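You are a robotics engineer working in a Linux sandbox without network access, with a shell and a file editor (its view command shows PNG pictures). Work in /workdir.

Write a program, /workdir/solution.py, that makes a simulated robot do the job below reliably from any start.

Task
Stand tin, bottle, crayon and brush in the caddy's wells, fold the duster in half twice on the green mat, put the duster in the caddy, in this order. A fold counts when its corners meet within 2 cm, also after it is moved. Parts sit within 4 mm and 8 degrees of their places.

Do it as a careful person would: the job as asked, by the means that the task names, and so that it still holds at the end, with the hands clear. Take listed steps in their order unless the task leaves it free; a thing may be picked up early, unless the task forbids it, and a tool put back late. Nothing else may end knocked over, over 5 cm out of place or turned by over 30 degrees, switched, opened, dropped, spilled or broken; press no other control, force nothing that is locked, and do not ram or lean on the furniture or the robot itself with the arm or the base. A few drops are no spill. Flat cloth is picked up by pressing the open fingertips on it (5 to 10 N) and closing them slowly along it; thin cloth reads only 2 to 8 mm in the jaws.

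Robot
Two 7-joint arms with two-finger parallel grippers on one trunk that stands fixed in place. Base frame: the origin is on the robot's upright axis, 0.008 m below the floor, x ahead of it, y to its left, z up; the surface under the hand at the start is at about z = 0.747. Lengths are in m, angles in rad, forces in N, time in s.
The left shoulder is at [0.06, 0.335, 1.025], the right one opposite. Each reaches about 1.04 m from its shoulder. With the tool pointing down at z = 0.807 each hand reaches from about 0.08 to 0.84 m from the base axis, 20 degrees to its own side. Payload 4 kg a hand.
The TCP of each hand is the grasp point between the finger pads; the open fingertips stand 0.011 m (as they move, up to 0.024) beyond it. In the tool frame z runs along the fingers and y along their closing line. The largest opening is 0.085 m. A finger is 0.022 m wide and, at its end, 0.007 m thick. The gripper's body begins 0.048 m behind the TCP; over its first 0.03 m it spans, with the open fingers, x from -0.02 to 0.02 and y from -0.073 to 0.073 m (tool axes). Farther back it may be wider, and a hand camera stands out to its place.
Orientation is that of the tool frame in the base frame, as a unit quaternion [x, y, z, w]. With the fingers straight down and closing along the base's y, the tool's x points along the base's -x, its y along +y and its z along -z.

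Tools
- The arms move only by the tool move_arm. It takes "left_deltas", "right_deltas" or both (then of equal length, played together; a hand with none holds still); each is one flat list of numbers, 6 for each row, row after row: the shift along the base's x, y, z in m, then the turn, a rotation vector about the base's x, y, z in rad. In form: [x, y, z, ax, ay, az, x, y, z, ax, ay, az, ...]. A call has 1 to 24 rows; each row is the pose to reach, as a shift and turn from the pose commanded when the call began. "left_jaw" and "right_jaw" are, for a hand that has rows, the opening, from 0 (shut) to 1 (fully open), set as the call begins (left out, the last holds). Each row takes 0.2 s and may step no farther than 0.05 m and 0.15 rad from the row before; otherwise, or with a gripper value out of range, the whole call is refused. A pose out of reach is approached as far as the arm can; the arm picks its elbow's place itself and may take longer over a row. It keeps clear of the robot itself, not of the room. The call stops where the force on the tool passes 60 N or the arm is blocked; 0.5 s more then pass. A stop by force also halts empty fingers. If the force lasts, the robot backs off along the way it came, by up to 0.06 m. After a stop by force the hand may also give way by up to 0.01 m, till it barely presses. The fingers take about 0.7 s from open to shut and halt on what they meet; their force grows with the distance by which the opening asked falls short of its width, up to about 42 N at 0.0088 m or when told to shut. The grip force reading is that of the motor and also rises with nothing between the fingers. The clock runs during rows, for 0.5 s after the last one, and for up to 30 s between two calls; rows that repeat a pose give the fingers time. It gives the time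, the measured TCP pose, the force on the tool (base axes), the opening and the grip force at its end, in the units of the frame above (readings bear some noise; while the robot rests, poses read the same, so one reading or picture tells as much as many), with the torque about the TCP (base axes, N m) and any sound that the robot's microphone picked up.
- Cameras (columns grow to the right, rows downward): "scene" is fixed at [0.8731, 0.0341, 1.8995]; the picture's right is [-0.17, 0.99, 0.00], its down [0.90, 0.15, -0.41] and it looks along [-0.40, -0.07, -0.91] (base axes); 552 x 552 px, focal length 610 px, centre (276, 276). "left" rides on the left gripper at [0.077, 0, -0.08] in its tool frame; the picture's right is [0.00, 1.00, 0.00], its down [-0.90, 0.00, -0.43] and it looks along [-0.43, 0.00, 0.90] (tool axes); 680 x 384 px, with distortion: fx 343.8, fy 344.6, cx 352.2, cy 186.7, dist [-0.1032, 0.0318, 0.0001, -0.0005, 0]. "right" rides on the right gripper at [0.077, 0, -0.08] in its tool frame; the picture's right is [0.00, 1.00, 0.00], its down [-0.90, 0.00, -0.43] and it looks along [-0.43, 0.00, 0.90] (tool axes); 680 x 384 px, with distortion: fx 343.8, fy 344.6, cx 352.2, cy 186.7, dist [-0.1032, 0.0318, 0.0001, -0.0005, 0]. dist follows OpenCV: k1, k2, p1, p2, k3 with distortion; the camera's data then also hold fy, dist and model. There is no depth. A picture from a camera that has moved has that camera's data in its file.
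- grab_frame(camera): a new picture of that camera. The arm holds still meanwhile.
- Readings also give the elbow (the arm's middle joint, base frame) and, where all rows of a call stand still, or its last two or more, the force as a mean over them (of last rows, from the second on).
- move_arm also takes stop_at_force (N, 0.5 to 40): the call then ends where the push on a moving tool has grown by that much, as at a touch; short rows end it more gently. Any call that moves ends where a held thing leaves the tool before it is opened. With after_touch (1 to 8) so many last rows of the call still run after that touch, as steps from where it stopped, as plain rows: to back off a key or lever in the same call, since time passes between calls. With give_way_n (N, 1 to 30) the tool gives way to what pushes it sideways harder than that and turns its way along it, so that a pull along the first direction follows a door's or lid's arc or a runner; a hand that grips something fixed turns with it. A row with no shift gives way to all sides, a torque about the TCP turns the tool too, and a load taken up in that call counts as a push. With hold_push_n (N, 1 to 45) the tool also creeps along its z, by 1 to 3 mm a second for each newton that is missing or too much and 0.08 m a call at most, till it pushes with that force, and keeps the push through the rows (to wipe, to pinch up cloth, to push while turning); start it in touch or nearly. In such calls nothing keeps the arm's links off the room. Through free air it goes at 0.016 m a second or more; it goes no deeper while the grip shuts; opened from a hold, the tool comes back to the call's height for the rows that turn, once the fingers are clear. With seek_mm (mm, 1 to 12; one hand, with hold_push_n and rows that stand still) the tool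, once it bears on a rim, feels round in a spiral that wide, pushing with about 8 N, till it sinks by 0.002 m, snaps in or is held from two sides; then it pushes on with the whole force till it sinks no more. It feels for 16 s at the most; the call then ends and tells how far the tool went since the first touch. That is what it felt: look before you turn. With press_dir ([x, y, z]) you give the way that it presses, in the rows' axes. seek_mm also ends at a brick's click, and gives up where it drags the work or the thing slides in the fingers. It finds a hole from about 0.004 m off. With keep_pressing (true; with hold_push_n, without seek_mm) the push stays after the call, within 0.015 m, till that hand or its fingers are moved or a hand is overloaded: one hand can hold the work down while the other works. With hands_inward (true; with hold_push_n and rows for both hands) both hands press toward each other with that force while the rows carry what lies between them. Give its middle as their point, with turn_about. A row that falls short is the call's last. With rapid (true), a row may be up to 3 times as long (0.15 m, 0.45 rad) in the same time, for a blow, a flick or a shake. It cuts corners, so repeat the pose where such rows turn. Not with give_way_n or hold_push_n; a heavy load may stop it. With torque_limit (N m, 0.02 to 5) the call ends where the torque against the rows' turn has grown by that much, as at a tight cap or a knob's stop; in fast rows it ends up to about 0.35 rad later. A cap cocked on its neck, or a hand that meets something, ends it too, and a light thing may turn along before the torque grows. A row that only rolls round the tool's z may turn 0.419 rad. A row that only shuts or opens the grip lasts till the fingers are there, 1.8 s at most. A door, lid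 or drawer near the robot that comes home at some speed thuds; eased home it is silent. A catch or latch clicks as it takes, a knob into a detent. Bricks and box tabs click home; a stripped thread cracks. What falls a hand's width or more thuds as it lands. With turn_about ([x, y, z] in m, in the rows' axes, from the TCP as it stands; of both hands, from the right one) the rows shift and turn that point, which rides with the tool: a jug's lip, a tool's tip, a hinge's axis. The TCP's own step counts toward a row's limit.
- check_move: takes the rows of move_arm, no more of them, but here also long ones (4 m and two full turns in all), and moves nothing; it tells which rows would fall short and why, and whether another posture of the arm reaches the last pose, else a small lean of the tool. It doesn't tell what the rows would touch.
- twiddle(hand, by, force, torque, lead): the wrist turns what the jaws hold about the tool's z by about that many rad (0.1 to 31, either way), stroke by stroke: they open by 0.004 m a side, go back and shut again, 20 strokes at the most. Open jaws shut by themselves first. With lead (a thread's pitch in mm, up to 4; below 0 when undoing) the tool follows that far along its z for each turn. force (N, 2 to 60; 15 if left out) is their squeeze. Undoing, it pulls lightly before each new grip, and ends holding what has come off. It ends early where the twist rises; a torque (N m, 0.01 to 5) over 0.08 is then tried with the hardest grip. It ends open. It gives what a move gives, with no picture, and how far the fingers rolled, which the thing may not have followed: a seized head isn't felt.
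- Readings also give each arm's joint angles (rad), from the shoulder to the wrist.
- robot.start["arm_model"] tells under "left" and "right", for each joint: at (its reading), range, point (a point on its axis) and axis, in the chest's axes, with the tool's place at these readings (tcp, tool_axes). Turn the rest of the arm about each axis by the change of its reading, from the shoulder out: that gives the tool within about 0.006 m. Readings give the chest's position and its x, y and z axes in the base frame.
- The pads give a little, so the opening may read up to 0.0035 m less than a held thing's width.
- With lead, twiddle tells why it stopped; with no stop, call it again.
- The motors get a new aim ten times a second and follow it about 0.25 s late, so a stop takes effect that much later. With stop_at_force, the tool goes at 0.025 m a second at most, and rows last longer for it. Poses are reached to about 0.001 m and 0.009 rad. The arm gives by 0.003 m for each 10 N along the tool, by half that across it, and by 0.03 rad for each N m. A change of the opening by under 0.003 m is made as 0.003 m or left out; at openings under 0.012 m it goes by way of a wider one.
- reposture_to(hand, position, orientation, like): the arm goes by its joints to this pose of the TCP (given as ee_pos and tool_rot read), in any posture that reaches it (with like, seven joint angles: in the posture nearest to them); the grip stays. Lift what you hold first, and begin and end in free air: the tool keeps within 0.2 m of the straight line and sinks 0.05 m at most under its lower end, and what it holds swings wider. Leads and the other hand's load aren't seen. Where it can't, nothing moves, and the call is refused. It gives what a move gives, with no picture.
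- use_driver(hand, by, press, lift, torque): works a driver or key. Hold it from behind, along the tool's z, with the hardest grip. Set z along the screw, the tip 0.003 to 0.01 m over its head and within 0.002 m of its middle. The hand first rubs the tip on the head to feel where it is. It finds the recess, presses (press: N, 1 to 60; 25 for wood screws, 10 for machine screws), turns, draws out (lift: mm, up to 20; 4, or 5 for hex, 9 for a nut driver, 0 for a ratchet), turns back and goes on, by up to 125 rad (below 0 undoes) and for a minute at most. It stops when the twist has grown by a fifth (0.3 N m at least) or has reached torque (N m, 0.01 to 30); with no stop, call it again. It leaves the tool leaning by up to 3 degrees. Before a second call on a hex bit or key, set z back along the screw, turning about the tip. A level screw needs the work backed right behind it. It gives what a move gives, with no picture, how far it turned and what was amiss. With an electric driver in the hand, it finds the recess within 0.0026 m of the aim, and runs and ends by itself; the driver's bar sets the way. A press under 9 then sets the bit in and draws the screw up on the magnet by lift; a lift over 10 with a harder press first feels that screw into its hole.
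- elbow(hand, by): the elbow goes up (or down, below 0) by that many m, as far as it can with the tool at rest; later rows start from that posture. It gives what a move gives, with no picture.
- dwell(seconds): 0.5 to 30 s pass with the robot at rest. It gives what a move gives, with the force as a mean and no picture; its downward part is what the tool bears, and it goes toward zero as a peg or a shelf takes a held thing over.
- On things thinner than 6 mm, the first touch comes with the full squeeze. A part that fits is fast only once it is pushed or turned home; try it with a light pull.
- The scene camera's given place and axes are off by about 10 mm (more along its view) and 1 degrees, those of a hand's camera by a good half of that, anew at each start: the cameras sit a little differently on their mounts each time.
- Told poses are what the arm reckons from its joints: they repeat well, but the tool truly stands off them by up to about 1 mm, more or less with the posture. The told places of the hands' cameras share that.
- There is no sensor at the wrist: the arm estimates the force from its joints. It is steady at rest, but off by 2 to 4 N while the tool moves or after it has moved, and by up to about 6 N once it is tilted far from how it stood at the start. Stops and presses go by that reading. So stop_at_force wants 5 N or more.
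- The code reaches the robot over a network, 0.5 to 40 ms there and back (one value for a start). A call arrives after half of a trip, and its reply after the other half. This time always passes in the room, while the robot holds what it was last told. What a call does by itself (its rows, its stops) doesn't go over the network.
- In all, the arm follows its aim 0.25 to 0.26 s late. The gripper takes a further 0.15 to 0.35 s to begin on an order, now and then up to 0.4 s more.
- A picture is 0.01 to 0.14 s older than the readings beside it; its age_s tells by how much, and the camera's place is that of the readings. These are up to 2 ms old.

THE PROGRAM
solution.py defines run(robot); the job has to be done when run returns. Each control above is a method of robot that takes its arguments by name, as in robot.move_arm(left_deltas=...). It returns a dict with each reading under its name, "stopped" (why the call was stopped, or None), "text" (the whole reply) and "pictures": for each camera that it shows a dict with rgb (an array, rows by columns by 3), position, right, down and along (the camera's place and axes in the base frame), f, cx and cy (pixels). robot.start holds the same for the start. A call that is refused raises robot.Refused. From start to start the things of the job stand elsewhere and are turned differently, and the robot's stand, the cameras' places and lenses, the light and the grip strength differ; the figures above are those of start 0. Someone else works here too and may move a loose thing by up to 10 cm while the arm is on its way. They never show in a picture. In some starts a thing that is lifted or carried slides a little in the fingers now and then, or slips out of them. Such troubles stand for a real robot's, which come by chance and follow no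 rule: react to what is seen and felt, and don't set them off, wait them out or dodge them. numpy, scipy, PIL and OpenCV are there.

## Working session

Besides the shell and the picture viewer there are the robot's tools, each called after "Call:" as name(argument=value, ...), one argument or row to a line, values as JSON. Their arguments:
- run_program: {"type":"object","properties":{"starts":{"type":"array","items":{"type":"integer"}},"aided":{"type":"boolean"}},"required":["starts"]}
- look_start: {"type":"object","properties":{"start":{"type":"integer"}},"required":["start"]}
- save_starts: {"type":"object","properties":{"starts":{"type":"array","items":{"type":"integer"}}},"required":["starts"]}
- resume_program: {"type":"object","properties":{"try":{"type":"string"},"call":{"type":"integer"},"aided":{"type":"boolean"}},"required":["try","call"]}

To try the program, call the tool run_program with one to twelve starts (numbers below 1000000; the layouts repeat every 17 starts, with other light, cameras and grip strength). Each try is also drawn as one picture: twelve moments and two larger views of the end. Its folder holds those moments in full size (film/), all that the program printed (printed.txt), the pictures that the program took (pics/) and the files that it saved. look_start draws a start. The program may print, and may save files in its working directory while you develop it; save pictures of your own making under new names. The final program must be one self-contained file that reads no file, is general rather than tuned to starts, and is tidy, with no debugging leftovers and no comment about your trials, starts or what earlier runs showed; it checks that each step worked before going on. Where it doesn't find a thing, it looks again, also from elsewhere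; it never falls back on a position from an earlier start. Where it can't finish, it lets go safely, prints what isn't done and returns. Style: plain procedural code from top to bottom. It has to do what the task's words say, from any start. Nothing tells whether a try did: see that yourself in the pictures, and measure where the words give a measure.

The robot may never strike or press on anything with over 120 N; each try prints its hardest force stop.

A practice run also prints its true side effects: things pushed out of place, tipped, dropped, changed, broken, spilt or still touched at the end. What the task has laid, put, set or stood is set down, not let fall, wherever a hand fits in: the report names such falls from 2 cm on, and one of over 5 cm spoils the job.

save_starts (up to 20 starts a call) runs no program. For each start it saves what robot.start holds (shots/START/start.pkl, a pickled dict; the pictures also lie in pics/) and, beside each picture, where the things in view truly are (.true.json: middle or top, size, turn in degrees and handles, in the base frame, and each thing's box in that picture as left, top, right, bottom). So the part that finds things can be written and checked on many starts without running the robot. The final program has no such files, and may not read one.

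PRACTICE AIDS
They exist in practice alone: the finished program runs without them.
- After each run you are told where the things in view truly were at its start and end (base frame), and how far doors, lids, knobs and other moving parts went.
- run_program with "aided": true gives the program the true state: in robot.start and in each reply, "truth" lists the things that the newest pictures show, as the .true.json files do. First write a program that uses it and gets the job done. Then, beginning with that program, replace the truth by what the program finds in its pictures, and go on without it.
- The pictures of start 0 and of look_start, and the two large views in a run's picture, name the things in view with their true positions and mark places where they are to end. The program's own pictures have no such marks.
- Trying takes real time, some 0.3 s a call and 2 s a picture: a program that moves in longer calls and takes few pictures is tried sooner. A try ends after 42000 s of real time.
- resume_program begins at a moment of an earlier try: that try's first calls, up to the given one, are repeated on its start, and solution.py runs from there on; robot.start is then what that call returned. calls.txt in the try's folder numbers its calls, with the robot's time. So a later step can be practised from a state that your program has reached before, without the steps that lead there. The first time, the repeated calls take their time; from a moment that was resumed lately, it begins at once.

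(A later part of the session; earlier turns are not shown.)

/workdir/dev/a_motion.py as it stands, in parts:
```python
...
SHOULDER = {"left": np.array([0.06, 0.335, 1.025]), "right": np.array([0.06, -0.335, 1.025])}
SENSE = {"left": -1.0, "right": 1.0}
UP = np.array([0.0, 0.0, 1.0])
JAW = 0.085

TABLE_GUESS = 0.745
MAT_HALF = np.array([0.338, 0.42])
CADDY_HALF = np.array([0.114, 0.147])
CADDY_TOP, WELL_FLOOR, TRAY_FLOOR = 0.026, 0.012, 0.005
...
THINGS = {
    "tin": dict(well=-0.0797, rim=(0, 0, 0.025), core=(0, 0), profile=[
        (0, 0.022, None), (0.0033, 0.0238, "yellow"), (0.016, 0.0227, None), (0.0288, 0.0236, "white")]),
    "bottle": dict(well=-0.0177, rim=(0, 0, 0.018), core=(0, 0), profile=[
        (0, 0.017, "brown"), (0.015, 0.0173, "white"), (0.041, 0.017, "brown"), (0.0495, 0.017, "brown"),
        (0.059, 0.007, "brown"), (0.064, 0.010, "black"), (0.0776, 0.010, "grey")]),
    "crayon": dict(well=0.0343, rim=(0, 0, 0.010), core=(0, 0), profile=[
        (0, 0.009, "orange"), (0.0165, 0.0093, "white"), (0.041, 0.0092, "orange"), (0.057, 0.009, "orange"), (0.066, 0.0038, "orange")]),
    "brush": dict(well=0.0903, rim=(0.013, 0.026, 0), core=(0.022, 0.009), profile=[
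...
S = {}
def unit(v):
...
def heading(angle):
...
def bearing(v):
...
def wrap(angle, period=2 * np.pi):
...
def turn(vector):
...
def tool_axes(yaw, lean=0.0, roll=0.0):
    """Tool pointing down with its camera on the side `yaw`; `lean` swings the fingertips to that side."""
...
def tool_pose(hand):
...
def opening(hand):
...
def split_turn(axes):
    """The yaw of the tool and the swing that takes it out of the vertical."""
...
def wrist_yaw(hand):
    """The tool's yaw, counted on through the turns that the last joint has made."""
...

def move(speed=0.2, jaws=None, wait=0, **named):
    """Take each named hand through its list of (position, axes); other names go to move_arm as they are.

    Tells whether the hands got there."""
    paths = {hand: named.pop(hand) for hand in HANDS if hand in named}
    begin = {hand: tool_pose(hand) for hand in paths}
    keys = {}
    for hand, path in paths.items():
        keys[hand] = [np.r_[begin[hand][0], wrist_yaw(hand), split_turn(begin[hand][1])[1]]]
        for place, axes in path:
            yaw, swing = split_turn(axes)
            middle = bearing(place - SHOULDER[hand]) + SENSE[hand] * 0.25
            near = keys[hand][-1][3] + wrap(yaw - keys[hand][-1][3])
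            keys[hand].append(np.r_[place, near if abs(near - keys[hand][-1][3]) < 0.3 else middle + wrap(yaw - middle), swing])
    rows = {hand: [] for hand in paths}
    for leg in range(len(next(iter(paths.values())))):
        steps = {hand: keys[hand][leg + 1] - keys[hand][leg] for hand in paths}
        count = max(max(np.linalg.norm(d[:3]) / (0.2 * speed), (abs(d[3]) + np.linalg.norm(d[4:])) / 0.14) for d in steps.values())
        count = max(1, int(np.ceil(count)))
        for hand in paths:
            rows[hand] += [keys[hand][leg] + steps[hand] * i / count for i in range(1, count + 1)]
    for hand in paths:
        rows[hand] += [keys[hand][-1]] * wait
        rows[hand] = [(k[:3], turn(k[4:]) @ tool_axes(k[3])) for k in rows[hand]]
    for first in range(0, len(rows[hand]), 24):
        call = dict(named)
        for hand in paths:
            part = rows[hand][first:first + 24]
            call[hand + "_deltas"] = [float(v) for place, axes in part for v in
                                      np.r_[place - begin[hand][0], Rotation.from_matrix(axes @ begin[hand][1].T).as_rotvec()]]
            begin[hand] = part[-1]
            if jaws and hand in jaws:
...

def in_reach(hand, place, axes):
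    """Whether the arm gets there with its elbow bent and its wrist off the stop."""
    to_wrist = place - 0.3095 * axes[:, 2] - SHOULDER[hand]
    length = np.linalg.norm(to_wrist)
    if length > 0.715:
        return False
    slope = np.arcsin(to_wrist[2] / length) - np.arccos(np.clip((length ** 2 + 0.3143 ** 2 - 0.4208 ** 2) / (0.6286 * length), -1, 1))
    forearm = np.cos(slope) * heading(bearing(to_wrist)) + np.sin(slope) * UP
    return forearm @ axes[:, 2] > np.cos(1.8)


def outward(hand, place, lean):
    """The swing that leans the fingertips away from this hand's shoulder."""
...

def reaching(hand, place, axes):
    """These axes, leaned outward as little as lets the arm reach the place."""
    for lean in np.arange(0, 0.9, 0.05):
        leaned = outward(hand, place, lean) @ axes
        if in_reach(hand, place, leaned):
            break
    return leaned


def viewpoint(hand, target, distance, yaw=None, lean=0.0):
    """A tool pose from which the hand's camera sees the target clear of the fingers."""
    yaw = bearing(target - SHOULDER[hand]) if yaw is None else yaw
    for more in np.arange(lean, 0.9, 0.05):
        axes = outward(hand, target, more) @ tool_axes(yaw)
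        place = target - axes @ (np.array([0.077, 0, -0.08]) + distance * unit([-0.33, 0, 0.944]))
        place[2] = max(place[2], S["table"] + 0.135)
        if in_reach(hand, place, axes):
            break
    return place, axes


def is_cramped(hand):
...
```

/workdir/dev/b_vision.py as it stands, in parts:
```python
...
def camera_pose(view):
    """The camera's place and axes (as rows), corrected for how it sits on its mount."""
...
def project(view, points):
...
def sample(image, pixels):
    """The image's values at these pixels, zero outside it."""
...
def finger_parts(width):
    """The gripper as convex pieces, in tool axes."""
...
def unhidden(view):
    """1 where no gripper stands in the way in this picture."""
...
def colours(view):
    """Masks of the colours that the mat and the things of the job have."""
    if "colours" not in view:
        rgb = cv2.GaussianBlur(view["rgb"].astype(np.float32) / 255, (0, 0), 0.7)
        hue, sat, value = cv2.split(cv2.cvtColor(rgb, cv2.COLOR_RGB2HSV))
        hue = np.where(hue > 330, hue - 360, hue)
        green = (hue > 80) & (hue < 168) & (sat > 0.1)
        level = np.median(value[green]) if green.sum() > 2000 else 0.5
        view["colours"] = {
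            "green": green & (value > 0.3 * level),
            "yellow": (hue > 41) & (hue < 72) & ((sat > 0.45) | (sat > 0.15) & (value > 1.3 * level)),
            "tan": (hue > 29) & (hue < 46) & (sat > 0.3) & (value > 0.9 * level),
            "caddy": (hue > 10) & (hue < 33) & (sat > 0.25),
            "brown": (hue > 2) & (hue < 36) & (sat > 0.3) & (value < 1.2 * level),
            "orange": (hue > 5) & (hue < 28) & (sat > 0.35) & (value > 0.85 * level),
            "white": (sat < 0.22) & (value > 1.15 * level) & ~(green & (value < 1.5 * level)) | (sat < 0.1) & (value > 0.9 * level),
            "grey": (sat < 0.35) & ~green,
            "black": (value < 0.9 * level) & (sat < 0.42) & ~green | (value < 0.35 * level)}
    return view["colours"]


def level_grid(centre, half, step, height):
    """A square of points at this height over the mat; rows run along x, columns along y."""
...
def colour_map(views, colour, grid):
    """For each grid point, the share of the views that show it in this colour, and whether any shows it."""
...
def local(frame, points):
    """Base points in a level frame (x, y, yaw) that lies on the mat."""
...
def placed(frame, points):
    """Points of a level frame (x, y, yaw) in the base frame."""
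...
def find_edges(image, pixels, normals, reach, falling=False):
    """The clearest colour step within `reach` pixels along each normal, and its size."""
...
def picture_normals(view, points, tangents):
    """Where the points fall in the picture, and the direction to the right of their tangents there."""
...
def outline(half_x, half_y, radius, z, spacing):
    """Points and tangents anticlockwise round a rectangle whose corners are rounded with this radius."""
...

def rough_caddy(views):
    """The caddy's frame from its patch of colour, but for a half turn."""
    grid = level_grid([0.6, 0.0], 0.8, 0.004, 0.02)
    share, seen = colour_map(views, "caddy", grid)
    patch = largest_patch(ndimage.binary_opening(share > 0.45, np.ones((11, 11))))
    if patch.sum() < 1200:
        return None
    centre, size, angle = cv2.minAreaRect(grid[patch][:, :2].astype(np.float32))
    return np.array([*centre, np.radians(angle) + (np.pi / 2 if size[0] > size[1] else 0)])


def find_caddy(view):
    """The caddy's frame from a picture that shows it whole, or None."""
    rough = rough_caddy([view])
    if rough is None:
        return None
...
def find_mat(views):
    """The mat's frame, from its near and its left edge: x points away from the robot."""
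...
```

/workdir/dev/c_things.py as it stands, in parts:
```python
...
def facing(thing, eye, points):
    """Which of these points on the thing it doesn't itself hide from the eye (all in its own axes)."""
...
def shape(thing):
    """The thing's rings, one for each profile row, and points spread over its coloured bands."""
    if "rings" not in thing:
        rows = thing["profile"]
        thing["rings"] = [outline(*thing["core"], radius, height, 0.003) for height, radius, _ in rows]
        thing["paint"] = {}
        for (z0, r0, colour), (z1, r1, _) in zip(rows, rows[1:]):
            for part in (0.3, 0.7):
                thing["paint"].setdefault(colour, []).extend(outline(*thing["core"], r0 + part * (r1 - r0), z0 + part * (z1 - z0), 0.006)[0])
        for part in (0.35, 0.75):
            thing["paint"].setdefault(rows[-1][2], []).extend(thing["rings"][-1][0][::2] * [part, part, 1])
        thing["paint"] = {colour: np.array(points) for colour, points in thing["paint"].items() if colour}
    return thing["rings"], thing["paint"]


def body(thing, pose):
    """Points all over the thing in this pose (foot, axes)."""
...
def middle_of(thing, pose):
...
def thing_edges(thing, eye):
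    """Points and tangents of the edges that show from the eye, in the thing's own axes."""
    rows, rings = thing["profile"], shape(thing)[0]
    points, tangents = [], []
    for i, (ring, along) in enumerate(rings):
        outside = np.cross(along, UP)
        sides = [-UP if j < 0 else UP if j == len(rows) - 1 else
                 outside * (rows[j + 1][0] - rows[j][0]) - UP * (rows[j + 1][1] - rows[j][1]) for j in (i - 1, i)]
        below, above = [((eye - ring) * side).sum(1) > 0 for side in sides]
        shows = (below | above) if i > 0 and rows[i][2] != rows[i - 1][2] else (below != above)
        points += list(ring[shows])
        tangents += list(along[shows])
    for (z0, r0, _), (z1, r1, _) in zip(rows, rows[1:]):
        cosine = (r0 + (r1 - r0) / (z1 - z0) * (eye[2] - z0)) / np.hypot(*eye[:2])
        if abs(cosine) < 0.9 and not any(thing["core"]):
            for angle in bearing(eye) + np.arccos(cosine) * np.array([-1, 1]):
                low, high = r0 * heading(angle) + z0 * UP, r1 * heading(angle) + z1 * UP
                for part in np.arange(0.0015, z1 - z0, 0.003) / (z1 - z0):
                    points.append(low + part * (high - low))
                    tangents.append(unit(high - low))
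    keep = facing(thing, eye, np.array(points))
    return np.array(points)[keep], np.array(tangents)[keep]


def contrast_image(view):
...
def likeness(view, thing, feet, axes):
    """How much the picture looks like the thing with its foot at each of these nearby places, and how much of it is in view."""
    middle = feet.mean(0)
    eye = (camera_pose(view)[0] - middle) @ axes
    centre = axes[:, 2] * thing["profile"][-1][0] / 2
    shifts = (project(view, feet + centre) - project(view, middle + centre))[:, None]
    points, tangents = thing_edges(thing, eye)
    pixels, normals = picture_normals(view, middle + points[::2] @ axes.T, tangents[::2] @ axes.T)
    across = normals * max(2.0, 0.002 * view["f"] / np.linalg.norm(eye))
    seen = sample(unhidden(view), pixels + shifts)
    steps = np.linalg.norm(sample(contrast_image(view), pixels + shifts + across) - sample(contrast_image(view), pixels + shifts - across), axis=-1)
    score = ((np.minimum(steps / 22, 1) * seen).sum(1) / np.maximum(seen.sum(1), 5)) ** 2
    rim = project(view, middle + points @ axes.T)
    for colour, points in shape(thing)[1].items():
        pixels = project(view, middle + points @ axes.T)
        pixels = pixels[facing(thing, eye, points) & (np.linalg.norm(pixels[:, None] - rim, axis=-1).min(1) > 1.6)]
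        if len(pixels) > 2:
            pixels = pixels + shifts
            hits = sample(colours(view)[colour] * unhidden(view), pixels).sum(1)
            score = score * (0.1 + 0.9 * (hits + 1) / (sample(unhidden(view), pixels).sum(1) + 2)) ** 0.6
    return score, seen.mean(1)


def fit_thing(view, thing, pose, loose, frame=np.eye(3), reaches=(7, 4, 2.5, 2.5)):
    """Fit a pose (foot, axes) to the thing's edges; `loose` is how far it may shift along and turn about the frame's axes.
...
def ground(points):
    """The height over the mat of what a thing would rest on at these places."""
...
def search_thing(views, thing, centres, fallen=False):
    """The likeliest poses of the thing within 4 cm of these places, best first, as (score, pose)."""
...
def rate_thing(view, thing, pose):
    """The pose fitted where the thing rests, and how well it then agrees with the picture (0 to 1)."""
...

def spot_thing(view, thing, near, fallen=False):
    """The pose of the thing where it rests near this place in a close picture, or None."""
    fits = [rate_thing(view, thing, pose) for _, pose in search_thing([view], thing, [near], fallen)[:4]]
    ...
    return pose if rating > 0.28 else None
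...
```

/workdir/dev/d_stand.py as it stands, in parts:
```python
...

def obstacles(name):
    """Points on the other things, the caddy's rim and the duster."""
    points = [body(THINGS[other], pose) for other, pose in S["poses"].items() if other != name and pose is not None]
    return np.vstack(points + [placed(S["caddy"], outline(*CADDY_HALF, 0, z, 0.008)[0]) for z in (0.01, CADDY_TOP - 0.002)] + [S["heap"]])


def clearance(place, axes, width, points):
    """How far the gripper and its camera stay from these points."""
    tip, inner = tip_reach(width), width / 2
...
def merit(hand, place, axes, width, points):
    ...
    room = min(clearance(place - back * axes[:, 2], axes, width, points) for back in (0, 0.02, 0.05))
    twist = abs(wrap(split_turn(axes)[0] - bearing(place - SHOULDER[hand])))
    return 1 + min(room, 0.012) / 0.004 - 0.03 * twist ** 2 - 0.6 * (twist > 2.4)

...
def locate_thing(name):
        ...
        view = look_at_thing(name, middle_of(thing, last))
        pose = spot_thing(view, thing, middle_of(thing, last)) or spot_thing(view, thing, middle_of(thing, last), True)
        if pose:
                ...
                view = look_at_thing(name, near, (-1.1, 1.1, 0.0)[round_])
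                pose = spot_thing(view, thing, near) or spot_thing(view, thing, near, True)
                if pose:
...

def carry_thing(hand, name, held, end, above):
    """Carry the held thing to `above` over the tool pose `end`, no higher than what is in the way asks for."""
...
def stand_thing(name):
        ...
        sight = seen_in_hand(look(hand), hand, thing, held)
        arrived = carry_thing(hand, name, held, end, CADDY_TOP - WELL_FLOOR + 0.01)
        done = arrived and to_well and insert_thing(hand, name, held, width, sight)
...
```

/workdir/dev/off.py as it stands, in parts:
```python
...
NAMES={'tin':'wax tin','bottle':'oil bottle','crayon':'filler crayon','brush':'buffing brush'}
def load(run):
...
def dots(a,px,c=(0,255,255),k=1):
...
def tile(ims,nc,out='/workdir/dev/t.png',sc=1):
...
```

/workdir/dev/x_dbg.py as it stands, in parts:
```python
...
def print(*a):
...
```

View /workdir/dev/t.png

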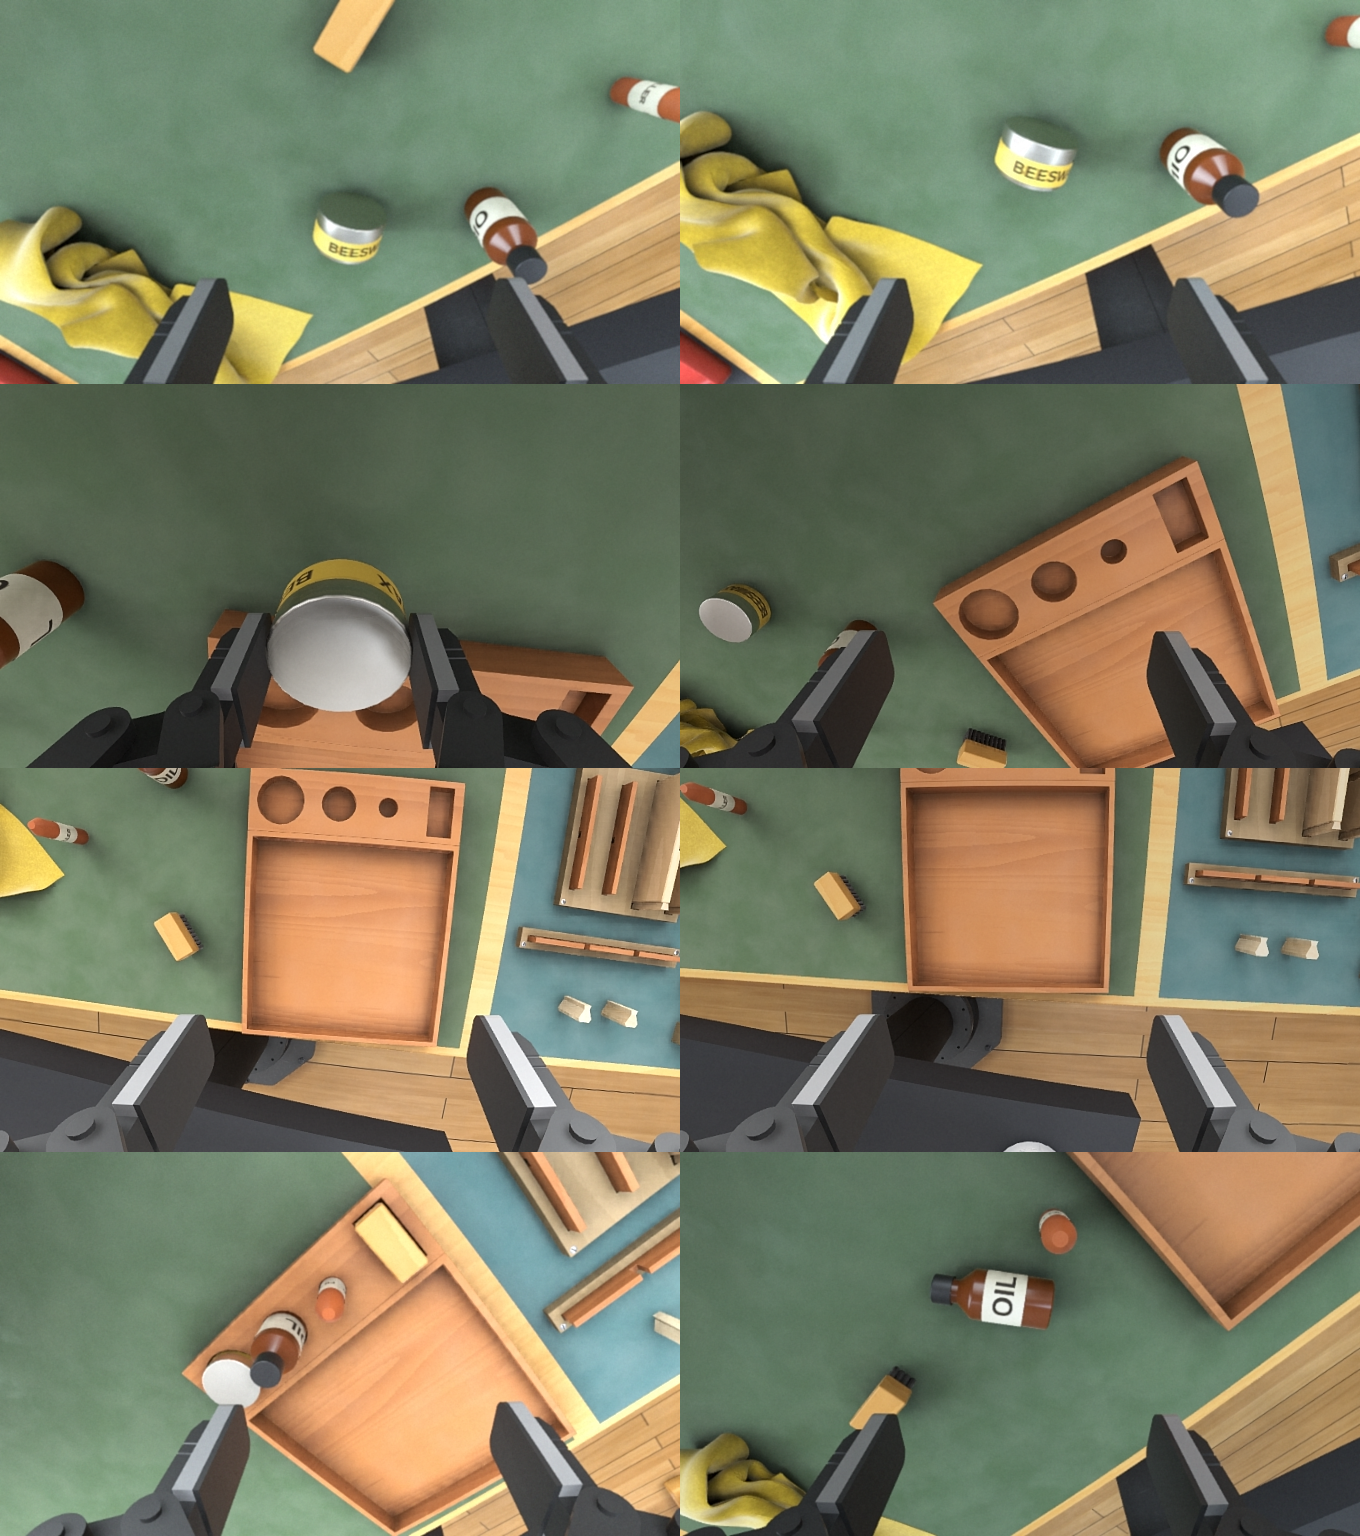

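```bash
cd /workdir; cat > dev/t5.py <<'E'
exec(open('/workdir/dev/off.py').read())
P,T=load('010_start6');v=P[36]
hsv=cv2.cvtColor(cv2.GaussianBlur(v['rgb'].astype(np.float32)/255,(0,0),2),cv2.COLOR_RGB2HSV)
for n,(x,y) in dict(brush=(390,88),top=(360,120),tray=(420,250),tray2=(400,330),strip=(560,280)).items(): print(n,hsv[y,x],v['rgb'][y,x])
P,T=load('010_start2');v=P[37];S.update(v['S']);th=THINGS['bottle']
f=search_thing([v],th,[np.array([.55,-.09,0])],True)[0]
r,pose=rate_thing(v,th,f[1]);print(f[0],r,fit_thing(v,th,pose,np.array([.01,.01,0,0,0,.3]))[1],likeness(v,th,pose[0][None],pose[1]))
eye=(camera_pose(v)[0]-pose[0])@pose[1]
a=cv2.resize(v['rgb'],None,fx=5,fy=5,interpolation=cv2.INTER_CUBIC)
dots(a,project(v,pose[0]+thing_edges(th,eye)[0]@pose[1].T),k=5)
for c,p in shape(th)[1].items():
    p=p[facing(th,eye,p)]
    if len(p): print(c,len(p),sample(colours(v)[c],project(v,pose[0]+p@pose[1].T)).mean())
tile([a[450:950,1150:2000]],1)
E
python3 dev/t5.py
```

```text
brush [49.1083  0.3912  0.9974] [253 235 154]
top [24.4823  0.5005  0.846 ] [216 151 108]
tray [30.2318  0.4505  0.9976] [253 198 140]
tray2 [28.5252  0.5178  0.9986] [255 184 123]
strip [22.0405  0.578   0.5944] [163 101  65]
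0.21659249 0.25613920622543607 0.7226277372262774 (array([0.4607], dtype=float32), array([1.], dtype=float32))
brown 68 0.7122444
white 20 0.78330076
black 14 0.6183036
```

View /workdir/dev/t.png

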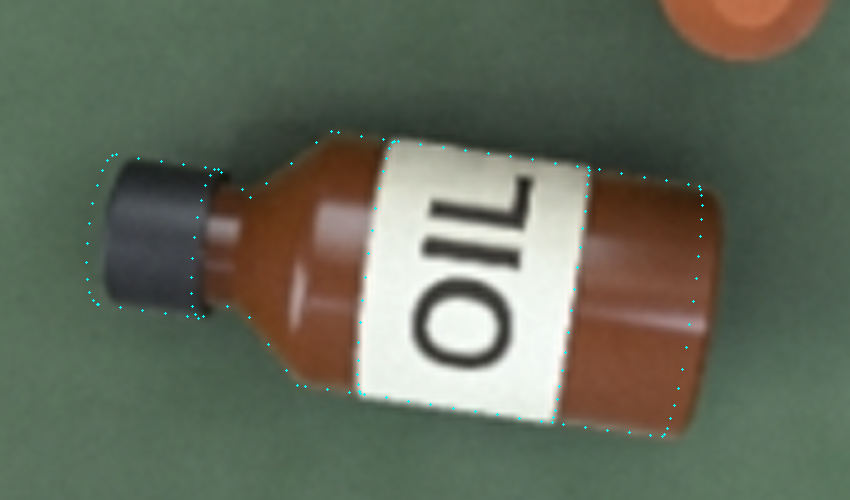

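```bash
cd /workdir; cat > dev/t6.py <<'E'
exec(open('/workdir/dev/off.py').read())
import copy
THINGS['bottle']['profile']=[(0, 0.017, "brown"), (0.0174, 0.0173, "white"), (0.0434, 0.017, "brown"), (0.0519, 0.017, "brown"),(0.0612, 0.0075, "brown"), (0.0644, 0.0096, "black"), (0.0776, 0.0096, "grey")]
D={n:[] for n in THINGS}
for r in ('010_start2','010_start3','010_start6','010_start14','010_start11'):
    P,T=load(r)
    cnt={}
    for v in P:
        if not any(k in v['tag'] for k in ('look_at_thing','take_thing')): continue
        S.update(v['S'])
        for n,th in THINGS.items():
            t=[t for t in v['truth'] if t['name']==NAMES[n]]
            if not t: continue
            t=t[0];c=np.array(t['centre']);px=project(v,c)
            if not(100<px[0]<580 and 50<px[1]<330) or ground(c)>0 or 2<t['tilt']<80: continue
            ly=t['tilt']>80
            if cnt.get((n,ly),0)>=(8 if ly else 4): continue
            f=search_thing([v],th,[c],ly)
            f=[p for _,p in f[:3] if np.linalg.norm(middle_of(th,p)-c)<0.008]
            if not f: continue
            pose,sh=max((fit_thing(v,th,p,np.array([.01,.01,0,0,0,.3])) for p in f),key=lambda a:a[1])
            if sh>0.55: D[n].append((v,pose));cnt[n,ly]=cnt.get((n,ly),0)+1
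def cost(th,data):
    tot=0
    for v,pose in data:
        S.update(v['S'])
        pts,tg=thing_edges(th,(camera_pose(v)[0]-pose[0])@pose[1]);W=pose[0]+pts@pose[1].T
        px,nm=picture_normals(v,W,tg@pose[1].T)
        fd,sz=find_edges(contrast_image(v),px,nm,3.5)
        ok=(sample(unhidden(v),px)>.99)&(sz>4)
        e=((fd-px)*nm).sum(1)[ok];J=np.stack([((project(v,W+d)-px)*nm).sum(1)[ok] for d in np.eye(3)[:2]*.001],1)
        x=np.zeros(2)
        for _ in range(4):
            w=1/(1+(e-J@x)**2);x=np.linalg.solve(J.T@(w[:,None]*J)+.01*np.eye(2),J.T@(w*e))
        tot+=np.log1p(((e-J@x)/.7)**2).mean()
    return tot/len(data)
for n,th in THINGS.items():
    prof=[list(r) for r in th['profile']]
    mk=lambda p:dict(core=th['core'],profile=[tuple(r) for r in p])
    best=cost(mk(prof),D[n]);c0=best
    for step in (.001,.0004,.0002):
      for _ in range(2):
        for i in range(len(prof)):
            for j in (0,1):
                if i==0 and j==0: continue
                for s in (step,-step):
                    p=copy.deepcopy(prof);p[i][j]+=s*(1 if j==0 else .5)
                    if p[i][j]<=0: continue
                    c=cost(mk(p),D[n])
                    if c<best-.002: best,prof=c,p;break
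    print(n,len(D[n]),sum(p[1][2,2]<.5 for _,p in D[n]),round(c0,3),round(best,3),[(round(a,4),round(b,4),c) for a,b,c in prof],flush=True)
E
time python3 dev/t6.py
```

```text
tin 19 4 0.637 0.564 [(0, 0.0215, None), (0.0033, 0.024, 'yellow'), (0.015, 0.0227, None), (0.0288, 0.0237, 'white')]
bottle 26 8 0.614 0.378 [(0, 0.0167, 'brown'), (0.0174, 0.0174, 'white'), (0.0438, 0.0172, 'brown'), (0.0519, 0.0165, 'brown'), (0.0622, 0.0075, 'brown'), (0.066, 0.01, 'black'), (0.078, 0.0099, 'grey')]
crayon 15 0 0.227 0.196 [(0, 0.009, 'orange'), (0.0169, 0.0094, 'white'), (0.0414, 0.0092, 'orange'), (0.057, 0.009, 'orange'), (0.066, 0.0036, 'orange')]
brush 20 0 0.31 0.306 [(0, 0.0006, 'black'), (0.0173, 0.0031, 'tan'), (0.032, 0.003, 'tan')]
real	0m29.206s
user	0m28.127s
sys	0m0.491s
```

```bash
cd /workdir/dev; cat > sub.py <<'E'
def sub(f,a,b):
    f='/workdir/dev/'+f;s=open(f).read(); assert s.count(a)==1,(f,a[:60],s.count(a)); open(f,'w').write(s.replace(a,b))
def redef(f,name,b):
    import re
    f='/workdir/dev/'+f;s=open(f).read();m=re.search(r'^def %s\(.*?(?=\n\n\n|\n*\Z)'%name,s,re.S|re.M);assert m,name
    t=s[:m.start()]+b.strip('\n')+s[m.end():] if b else s[:m.start()]+s[m.end():].lstrip('\n')
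    open(f,'w').write(t)
E
python3 - <<'E'
exec(open('/workdir/dev/sub.py').read())
sub('a_motion.py','''(0, 0.022, None), (0.0033, 0.0238, "yellow"), (0.016, 0.0227, None), (0.0288, 0.0236, "white")''','''(0, 0.0218, "metal"), (0.0033, 0.0237, "yellow"), (0.015, 0.023, "metal"), (0.0288, 0.0237, "metal")''')
sub('a_motion.py','''(0, 0.017, "brown"), (0.015, 0.0173, "white"), (0.041, 0.017, "brown"), (0.0495, 0.017, "brown"),
        (0.059, 0.007, "brown"), (0.064, 0.010, "black"), (0.0776, 0.010, "grey")''','''(0, 0.0168, "brown"), (0.0174, 0.0173, "white"), (0.0438, 0.0172, "brown"), (0.052, 0.0166, "brown"),
        (0.062, 0.0075, "brown"), (0.066, 0.010, "black"), (0.078, 0.010, "grey")''')
sub('a_motion.py','''(0.0165, 0.0093, "white"), (0.041, 0.0092, "orange"), (0.057, 0.009, "orange"), (0.066, 0.0038, "orange")''','''(0.0169, 0.0093, "white"), (0.0414, 0.0092, "orange"), (0.057, 0.009, "orange"), (0.066, 0.0036, "orange")''')
redef('a_motion.py','in_reach','''
def arm_angles(hand, place, axes):
    """The elbow's bend and the wrist's roll, bend and twist at this tool pose, with the elbow up."""
    to_wrist = place - WRIST_BACK * axes[:, 2] - SHOULDER[hand]
    length, out = np.linalg.norm(to_wrist), bearing(to_wrist)
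    elbow = np.arccos(np.clip((length ** 2 - UPPER_ARM ** 2 - FOREARM ** 2) / (2 * UPPER_ARM * FOREARM), -1, 1))
    slope = np.arcsin(to_wrist[2] / length) - np.arcsin(UPPER_ARM * np.sin(elbow) / length)
    forearm, side = np.cos(slope) * heading(out) + np.sin(slope) * UP, heading(out + np.pi / 2)
    hinge = unit(np.cross(forearm, axes[:, 2]))
    return (elbow, np.arctan2(np.cross(side, hinge) @ forearm, side @ hinge), np.arccos(forearm @ axes[:, 2]),
            np.arctan2(axes[:, 0] @ hinge, axes[:, 0] @ np.cross(axes[:, 2], hinge)))


def in_reach(hand, place, axes):
    """Whether the arm gets there with its elbow bent and its wrist bent down, off the stops."""
    elbow, roll, bend, _ = arm_angles(hand, place, axes)
    return 0.47 < elbow < 2.3 and abs(roll) < 1.7 and 0.25 < bend < 1.8
''')
sub('a_motion.py','JAW = 0.085\n','JAW = 0.085\nUPPER_ARM, FOREARM, WRIST_BACK = 0.4208, 0.3143, 0.3095\n')
redef('a_motion.py','reaching','''
def reaching(hand, place, axes):
    """These axes, leaned outward or inward as little as lets the arm reach the place."""
    leaned = [outward(hand, place, lean) @ axes for lean in sorted(np.arange(-8, 18) * 0.05, key=abs)]
    return next((each for each in leaned if in_reach(hand, place, each)), axes)
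''')
redef('a_motion.py','viewpoint','''
def viewpoint(hand, target, distance, yaw=None, lean=0.0):
    """A tool pose from which the hand's camera sees the target clear of the fingers."""
    yaw = bearing(target - SHOULDER[hand]) if yaw is None else yaw
    for more in sorted(np.arange(-6, 18) * 0.05, key=lambda each: abs(each - lean) + (each > 0.84)):
        axes = outward(hand, target, more) @ tool_axes(yaw)
        place = target - axes @ (np.array([0.077, 0, -0.08]) + distance * unit([-0.33, 0, 0.944]))
        place[2] = max(place[2], S["table"] + 0.135)
        if in_reach(hand, place, axes):
            break
    return place, axes
''')
sub('d_stand.py','''    twist = abs(wrap(split_turn(axes)[0] - bearing(place - SHOULDER[hand])))
''','''    twist = abs(arm_angles(hand, place, axes)[3])
''')
redef('b_vision.py','rough_caddy','''
def rough_caddy(views):
    """The caddy's frame, but for a half turn, as that of a patch of its colour and size with green round it."""
    grid = level_grid(S["mat"], 0.6, 0.004, 0.02)
    on_mat = (np.abs(local(S["mat"], grid)[..., :2]) < MAT_HALF + 0.01).all(-1)
    wood = (colour_map(views, "caddy", grid)[0] * on_mat - colour_map(views, "green", grid)[0]).astype(np.float32)
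    best = (0.0, None)
    for yaw in np.radians(np.arange(0, 180, 2)):
        out = (np.abs(local([0, 0, yaw], level_grid([0, 0], 0.22, 0.004, 0))[..., :2]) - CADDY_HALF).max(-1)
        pattern = (out < 0) * (0.3 + (out > -0.02)) - (out > 0.004) * (out < 0.024)
        scores = cv2.filter2D(wood, -1, (pattern / np.abs(pattern).sum()).astype(np.float32), borderType=cv2.BORDER_CONSTANT)
        if scores.max() > max(best[0], 0.3):
            best = (scores.max(), np.r_[grid.reshape(-1, 3)[scores.argmax(), :2], yaw])
    return best[1]
''')
sub('b_vision.py','''            "tan": (hue > 29) & (hue < 46) & (sat > 0.3) & (value > 0.9 * level),
''','''            "tan": np.where(value < 0.97, (hue > 29) & (hue < 46), (hue > 35) & (hue < 58)) & (sat > 0.28) & (value > 0.9 * level),
''')
sub('b_vision.py','''    return view["colours"]
''','''        view["colours"]["metal"] = view["colours"]["white"] | view["colours"]["grey"] & (value > 0.8 * level)
    return view["colours"]
''')
sub('c_things.py','''            thing["paint"].setdefault(rows[-1][2], []).extend(thing["rings"][-1][0][::2] * [part, part, 1])
        thing["paint"] = {colour: np.array(points) for colour, points in thing["paint"].items() if colour}
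''','''            for end in (0, -1):
                thing["paint"].setdefault(rows[end][2], []).extend(thing["rings"][end][0][::2] * [part, part, 1])
        thing["paint"] = {colour: np.array(points) for colour, points in thing["paint"].items()}
''')
sub('c_things.py','''        pixels = pixels[facing(thing, eye, points) & (np.linalg.norm(pixels[:, None] - rim, axis=-1).min(1) > 1.6)]
''','''        mirrors_mat = (colour == "metal") & (points @ axes[2] < (points @ axes[2]).max() - 0.0015)
        pixels = pixels[facing(thing, eye, points) & ~mirrors_mat & (np.linalg.norm(pixels[:, None] - rim, axis=-1).min(1) > 1.6)]
''')
redef('c_things.py','spot_thing','''
def spot_thing(view, thing, near):
    """The pose of the thing where it stands or lies near this place in a close picture, or None."""
    fits = [(0.2, None)]
    for fallen in (False, True):
        if max(fit[0] for fit in fits) < 0.6:
            fits += [rate_thing(view, thing, pose) for _, pose in search_thing([view], thing, [near], fallen)[:4]]
    print('   spot', np.round([f[0] for f in fits[1:]], 2), (max(fits, key=lambda fit: fit[0])[1] or [np.zeros(1)])[0].round(3))  # DBG
    return max(fits, key=lambda fit: fit[0])[1]
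''')
sub('d_stand.py','''spot_thing(view, thing, middle_of(thing, last)) or spot_thing(view, thing, middle_of(thing, last), True)''','''spot_thing(view, thing, middle_of(thing, last))''')
sub('d_stand.py','''spot_thing(view, thing, near) or spot_thing(view, thing, near, True)''','''spot_thing(view, thing, near)''')
# move: split out the key interpolation
sub('a_motion.py','''    keys = {}
    for hand, path in paths.items():
        keys[hand] = [np.r_[begin[hand][0], wrist_yaw(hand), split_turn(begin[hand][1])[1]]]
        for place, axes in path:
            yaw, swing = split_turn(axes)
            middle = bearing(place - SHOULDER[hand]) + SENSE[hand] * 0.25
            near = keys[hand][-1][3] + wrap(yaw - keys[hand][-1][3])
            keys[hand].append(np.r_[place, near if abs(near - keys[hand][-1][3]) < 0.3 else middle + wrap(yaw - middle), swing])
''','''    keys = {hand: waymarks(hand, path) for hand, path in paths.items()}
''')
sub('a_motion.py','''[(k[:3], turn(k[4:]) @ tool_axes(k[3])) for k in rows[hand]]''','''[pose_at(mark) for mark in rows[hand]]''')
sub('a_motion.py','''def move(speed''','''def waymarks(hand, path):
    """The hand's pose and those of the path as (x, y, z, yaw, swing), the yaw taking the way round that the wrist allows."""
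    place, axes = tool_pose(hand)
    marks = [np.r_[place, wrist_yaw(hand), split_turn(axes)[1]]]
    for place, axes in path:
        yaw, swing = split_turn(axes)
        middle = bearing(place - SHOULDER[hand]) + SENSE[hand] * 0.25
        change = wrap(yaw - marks[-1][3])
        marks.append(np.r_[place, marks[-1][3] + change if abs(change) < 0.3 else middle + wrap(yaw - middle), swing])
    return marks


def pose_at(mark):
    return mark[:3], turn(mark[4:]) @ tool_axes(mark[3])


def move(speed''')
redef('d_stand.py','carry_thing','''
def passing_height(thing, held, width, mark, points):
    """The least height of the TCP at which the hand and the held thing pass over these points at a waymark."""
    place, axes = pose_at(mark)
    camera = [[0.11, y, -0.068] for y in (-0.04, 0.04)]
    hull = np.vstack([body(thing, held), camera] + finger_parts(width)) @ axes.T
    gaps = np.linalg.norm((points - place)[:, :2], axis=1)[:, None] - np.linalg.norm(hull[:, :2], axis=1)
    return 0.013 + (points[:, 2:] - hull[:, 2])[gaps < 0.018].max(initial=S["table"] - hull[:, 2].min())


def carry_thing(hand, name, held, end, above):
    """Carry the held thing to `above` over the tool pose `end`, by a low way that bends round what is tall."""
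    points = obstacles(name)
    first, last = waymarks(hand, [end])
    parts = np.linspace(0, 1, 3 + int(max(np.linalg.norm((last - first)[:3]) / 0.016, np.linalg.norm((last - first)[3:]) / 0.1)))
    side = np.r_[heading(bearing(last - first) + np.pi / 2), np.zeros(4)]
    ways = [first + np.outer(parts, last - first) + np.outer(np.sin(np.pi * parts), bow * side) for bow in (0, -0.05, 0.05, -0.1, 0.1)]
    costs = []
    for way in ways:
        needed = np.array([passing_height(THINGS[name], held, opening(hand), mark, points) for mark in way])
        needed[[0, -1]] = np.maximum(needed[[0, -1]], [first[2] + 0.01, last[2] + above])
        way[:, 2] = (needed - 0.6 * np.linalg.norm(way[:, None, :2] - way[:, :2], axis=-1)).max(1)
        length = np.linalg.norm(np.diff(way[:, :3], axis=0), axis=1).sum()
        usable = (np.abs(local(S["mat"], way[:, :3])[:, :2]) < MAT_HALF - 0.04).all() and all(in_reach(hand, *pose_at(mark)) for mark in way)
        costs.append(length * (way[:, 2].mean() - min(first[2], last[2])) + (not usable) * (1 + (way is not ways[0])))
    way = ways[np.argmin(costs)]
    return move(speed=0.12, wait=1, **{hand: [pose_at(mark) for mark in way]})
''')
sub('d_stand.py','''CADDY_TOP - WELL_FLOOR + 0.01)''','''CADDY_TOP - WELL_FLOOR + 0.015)''')
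redef('d_stand.py','obstacles','''
def obstacles(name):
    """Points on the other things, the caddy and the duster."""
    points = [body(THINGS[other], pose) for other, pose in S["poses"].items() if other != name and pose is not None]
    caddy = [outline(*CADDY_HALF, 0, z, 0.008)[0] for z in (0.01, CADDY_TOP - 0.002)]
    caddy += [[[x, y, CADDY_TOP - 0.002] for x in np.linspace(-0.11, 0.11, 23) for y in (0.078, 0.1, 0.125)]]
    return np.vstack(points + [placed(S["caddy"], np.vstack(caddy)), S["heap"]])
''')
E
cat > t5.py <<'E'
exec(open('/workdir/dev/off.py').read())
P,T=load('010_start11')
for i in (17,23,30):
    v=P[i];S.update(v['S']);v.pop('colours',0);t=time.time();spot_thing(v,THINGS['tin'],np.array([.473,.044,0]));print(time.time()-t)
P,T=load('010_start2')
for i in (37,44,12,18):
    v=P[i];S.update(v['S']);v.pop('colours',0);spot_thing(v,THINGS['bottle' if i!=12 else 'tin'],np.array([.55,-.09,0] if i>20 else [.49,-.11,0] if i==12 else [.617,-.02,0]))
P,T=load('010_start1')
for i in (17,18,19):
    v=P[i];S.update(v['S']);v.pop('colours',0);t=time.time();print(rough_caddy([v]),time.time()-t,find_caddy(v))
for r in sorted(glob.glob('/workdir/runs/0[01][089]_*')):
    P,T=load(os.path.basename(r));S['table']=TABLE_GUESS;S['mat']=find_mat(P[:2])
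    print(r[-11:],rough_caddy(P[:2]),find_caddy(P[2]),T['caddy']['centre'],np.radians(T['caddy']['yaw'])%(2*np.pi))
E
python3 t5.py
```

```text
   spot [0.02 0.12 0.14 0.06 0.04] [0.]
0.636744499206543
   spot [0.01 0.11 0.1  0.09 0.06] [0.]
0.6547651290893555
   spot [0.01 0.04 0.02 0.05 0.04] [0.]
0.4401733875274658
   spot [0.   0.71 0.71 0.05 0.01] [ 0.548 -0.095  0.754]
   spot [0.   0.63 0.63 0.05 0.06] [ 0.548 -0.095  0.754]
   spot [0.72] [ 0.489 -0.112  0.737]
   spot [0.69] [ 0.616 -0.022  0.737]
[ 0.4655 -0.2389  1.7453] 0.48731160163879395 [ 0.4595 -0.2418  4.8726]
[ 0.4575 -0.2429  1.7104] 0.4887654781341553 [ 0.4595 -0.2414  4.8731]
[ 0.4495 -0.2429  1.7104] 0.4849278926849365 [ 0.4592 -0.2412  4.8722]
/008_start0 [ 0.5255 -0.294   1.5708] [ 0.5103 -0.2991  4.7209] [0.52, -0.303, 0.76] 4.71238898038469
008_start11 [ 0.7436 -0.235   1.885 ] [ 0.7448 -0.2171  5.0203] [0.739, -0.237, 0.756] 5.044001538263612
008_start12 [ 0.4915 -0.0932  0.0698] [ 0.5147 -0.0984  3.2242] [0.495, -0.105, 0.756] 3.2114058236695664
008_start14 [ 0.6868 -0.2873  2.9322] [ 0.6795 -0.3028  6.0986] [0.692, -0.29, 0.748] 6.09119908946021
/008_start4 [ 0.731  -0.2137  1.6057] [ 0.7374 -0.1967  1.6401] [0.743, -0.21, 0.756] 1.6406094968746698
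/008_start7 [ 0.578  -0.4547  1.2217] [ 0.5728 -0.4488  4.3751] [0.574, -0.454, 0.746] 4.363323129985824
009_start11 [ 0.737  -0.2357  1.885 ] [ 0.7389 -0.2367  5.0322] [0.739, -0.237, 0.756] 5.044001538263612
009_start12 [ 0.4997 -0.1136  0.0698] [ 0.5003 -0.1069  3.2229] [0.495, -0.105, 0.756] 3.2114058236695664
009_start14 [ 0.6908 -0.288   2.9671] [ 0.69   -0.2955  6.0959] [0.692, -0.29, 0.748] 6.09119908946021
/009_start5 [ 0.6909 -0.3268  1.2566] [ 0.6905 -0.3301  4.398 ] [0.691, -0.337, 0.748] 4.39822971502571
/010_start1 [ 0.5329 -0.2538  1.7104] [ 0.538  -0.2521  4.847 ] [0.531, -0.255, 0.761] 4.852015320544236
010_start11 [ 0.7368 -0.2358  1.885 ] [ 0.7387 -0.2371  5.0323] [0.739, -0.237, 0.756] 5.044001538263612
010_start14 [ 0.6908 -0.288   2.9671] [ 0.6903 -0.2956  6.0957] [0.692, -0.29, 0.748] 6.09119908946021
/010_start2 [ 0.6231 -0.2721  1.7453] [ 0.6212 -0.274   4.8816] [0.625, -0.274, 0.75] 4.886921905584122
/010_start3 [ 0.5676 -0.249   1.5708] [ 0.5681 -0.2503  4.734 ] [0.572, -0.255, 0.747] 4.729842272904633
/010_start6 [ 0.5594 -0.3976  1.501 ] [ 0.5588 -0.4023  4.6574] [0.56, -0.394, 0.757] 4.642575810304916
```

```bash
cd /workdir; cat > dev/t5.py <<'E'
exec(open('/workdir/dev/off.py').read())
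P,T=load('010_start11');th=THINGS['tin'];ims=[]
for i in (17,23,30,12):
    v=P[i];S.update(v['S']);v.pop('colours',0);c=np.array([.473,.044,.767] if i>12 else [.421,.064,.758])
    f=search_thing([v],th,[c],i>12)[0]
    r,pose=rate_thing(v,th,f[1]);print(f[0],r,fit_thing(v,th,pose,np.array([.01,.01,0,0,0,.3]))[1],likeness(v,th,pose[0][None],pose[1]))
    eye=(camera_pose(v)[0]-pose[0])@pose[1]
    a=cv2.resize(v['rgb'],None,fx=4,fy=4,interpolation=cv2.INTER_CUBIC)
    dots(a,project(v,pose[0]+thing_edges(th,eye)[0]@pose[1].T),(255,0,0),k=4)
    u,w=(project(v,c)*4).astype(int);ims.append(a[w-220:w+220,u-220:u+220])
tile(ims,2)
E
python3 dev/t5.py
```

```text
0.3961642 0.12125334451252205 0.5526315789473685 (array([0.4279], dtype=float32), array([1.], dtype=float32))
0.44576693 0.10565155111812682 0.5526315789473685 (array([0.3919], dtype=float32), array([1.], dtype=float32))
0.41063622 0.04187762237119455 0.4083333333333333 (array([0.3351], dtype=float32), array([1.], dtype=float32))
0.5444145 0.7198931329040139 0.9560439560439561 (array([0.7274], dtype=float32), array([1.], dtype=float32))
```

View /workdir/dev/t.png

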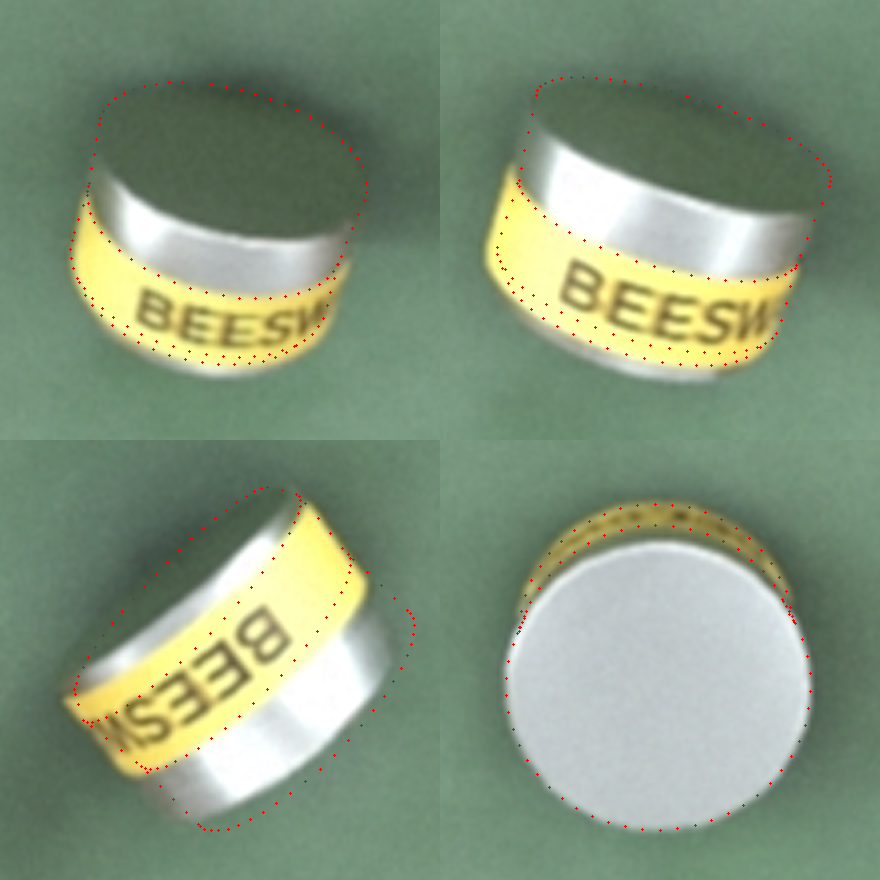

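```bash
cd /workdir/dev; python3 - <<'E'
exec(open('/workdir/dev/sub.py').read())
sub('c_things.py','''        shows = (below | above) if i > 0 and rows[i][2] != rows[i - 1][2] else (below != above)
''','''        shows = (below | above) if rows[i][2] == "metal" or i > 0 and rows[i][2] != rows[i - 1][2] else (below != above)
''')
s=open('t6.py').read()
import re
s=re.sub(r"THINGS\['bottle'\]\['profile'\]=.*",'''THINGS={'tin':THINGS['tin']};THINGS['tin']['profile']=[(0,.0225,'metal'),(.003,.0243,'yellow'),(float(sys.argv[1]),.0243,'metal'),(.0288,.0237,'metal')]''',s).replace("sh>0.55","sh>0.35").replace("(8 if ly else 4)","(12 if ly else 3)")
open('t6.py','w').write(s)
E
python3 t6.py .018; python3 t6.py .0195
```

```text
tin 23 8 0.629 0.45 [(0, 0.0225, 'metal'), (0.0028, 0.0241, 'yellow'), (0.0178, 0.0239, 'metal'), (0.0282, 0.0238, 'metal')]
tin 23 8 0.681 0.454 [(0, 0.0222, 'metal'), (0.003, 0.0241, 'yellow'), (0.0177, 0.0238, 'metal'), (0.0284, 0.0238, 'metal')]
```

```bash
cd /workdir/dev; python3 - <<'E'
exec(open('/workdir/dev/sub.py').read())
sub('a_motion.py','''(0, 0.0218, "metal"), (0.0033, 0.0237, "yellow"), (0.015, 0.023, "metal"), (0.0288, 0.0237, "metal")''','''(0, 0.0224, "metal"), (0.003, 0.0241, "yellow"), (0.0178, 0.0239, "metal"), (0.0285, 0.0238, "metal")''')
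E
python3 t5.py
```

```text
0.41100073 0.21254848535524754 0.6838235294117647 (array([0.4418], dtype=float32), array([1.], dtype=float32))
0.44255018 0.22795536771466873 0.6956521739130435 (array([0.4585], dtype=float32), array([1.], dtype=float32))
0.4295847 0.2585212827893149 0.7272727272727273 (array([0.4517], dtype=float32), array([1.], dtype=float32))
0.53227544 0.7170651585923279 0.9473684210526315 (array([0.7155], dtype=float32), array([1.], dtype=float32))
```

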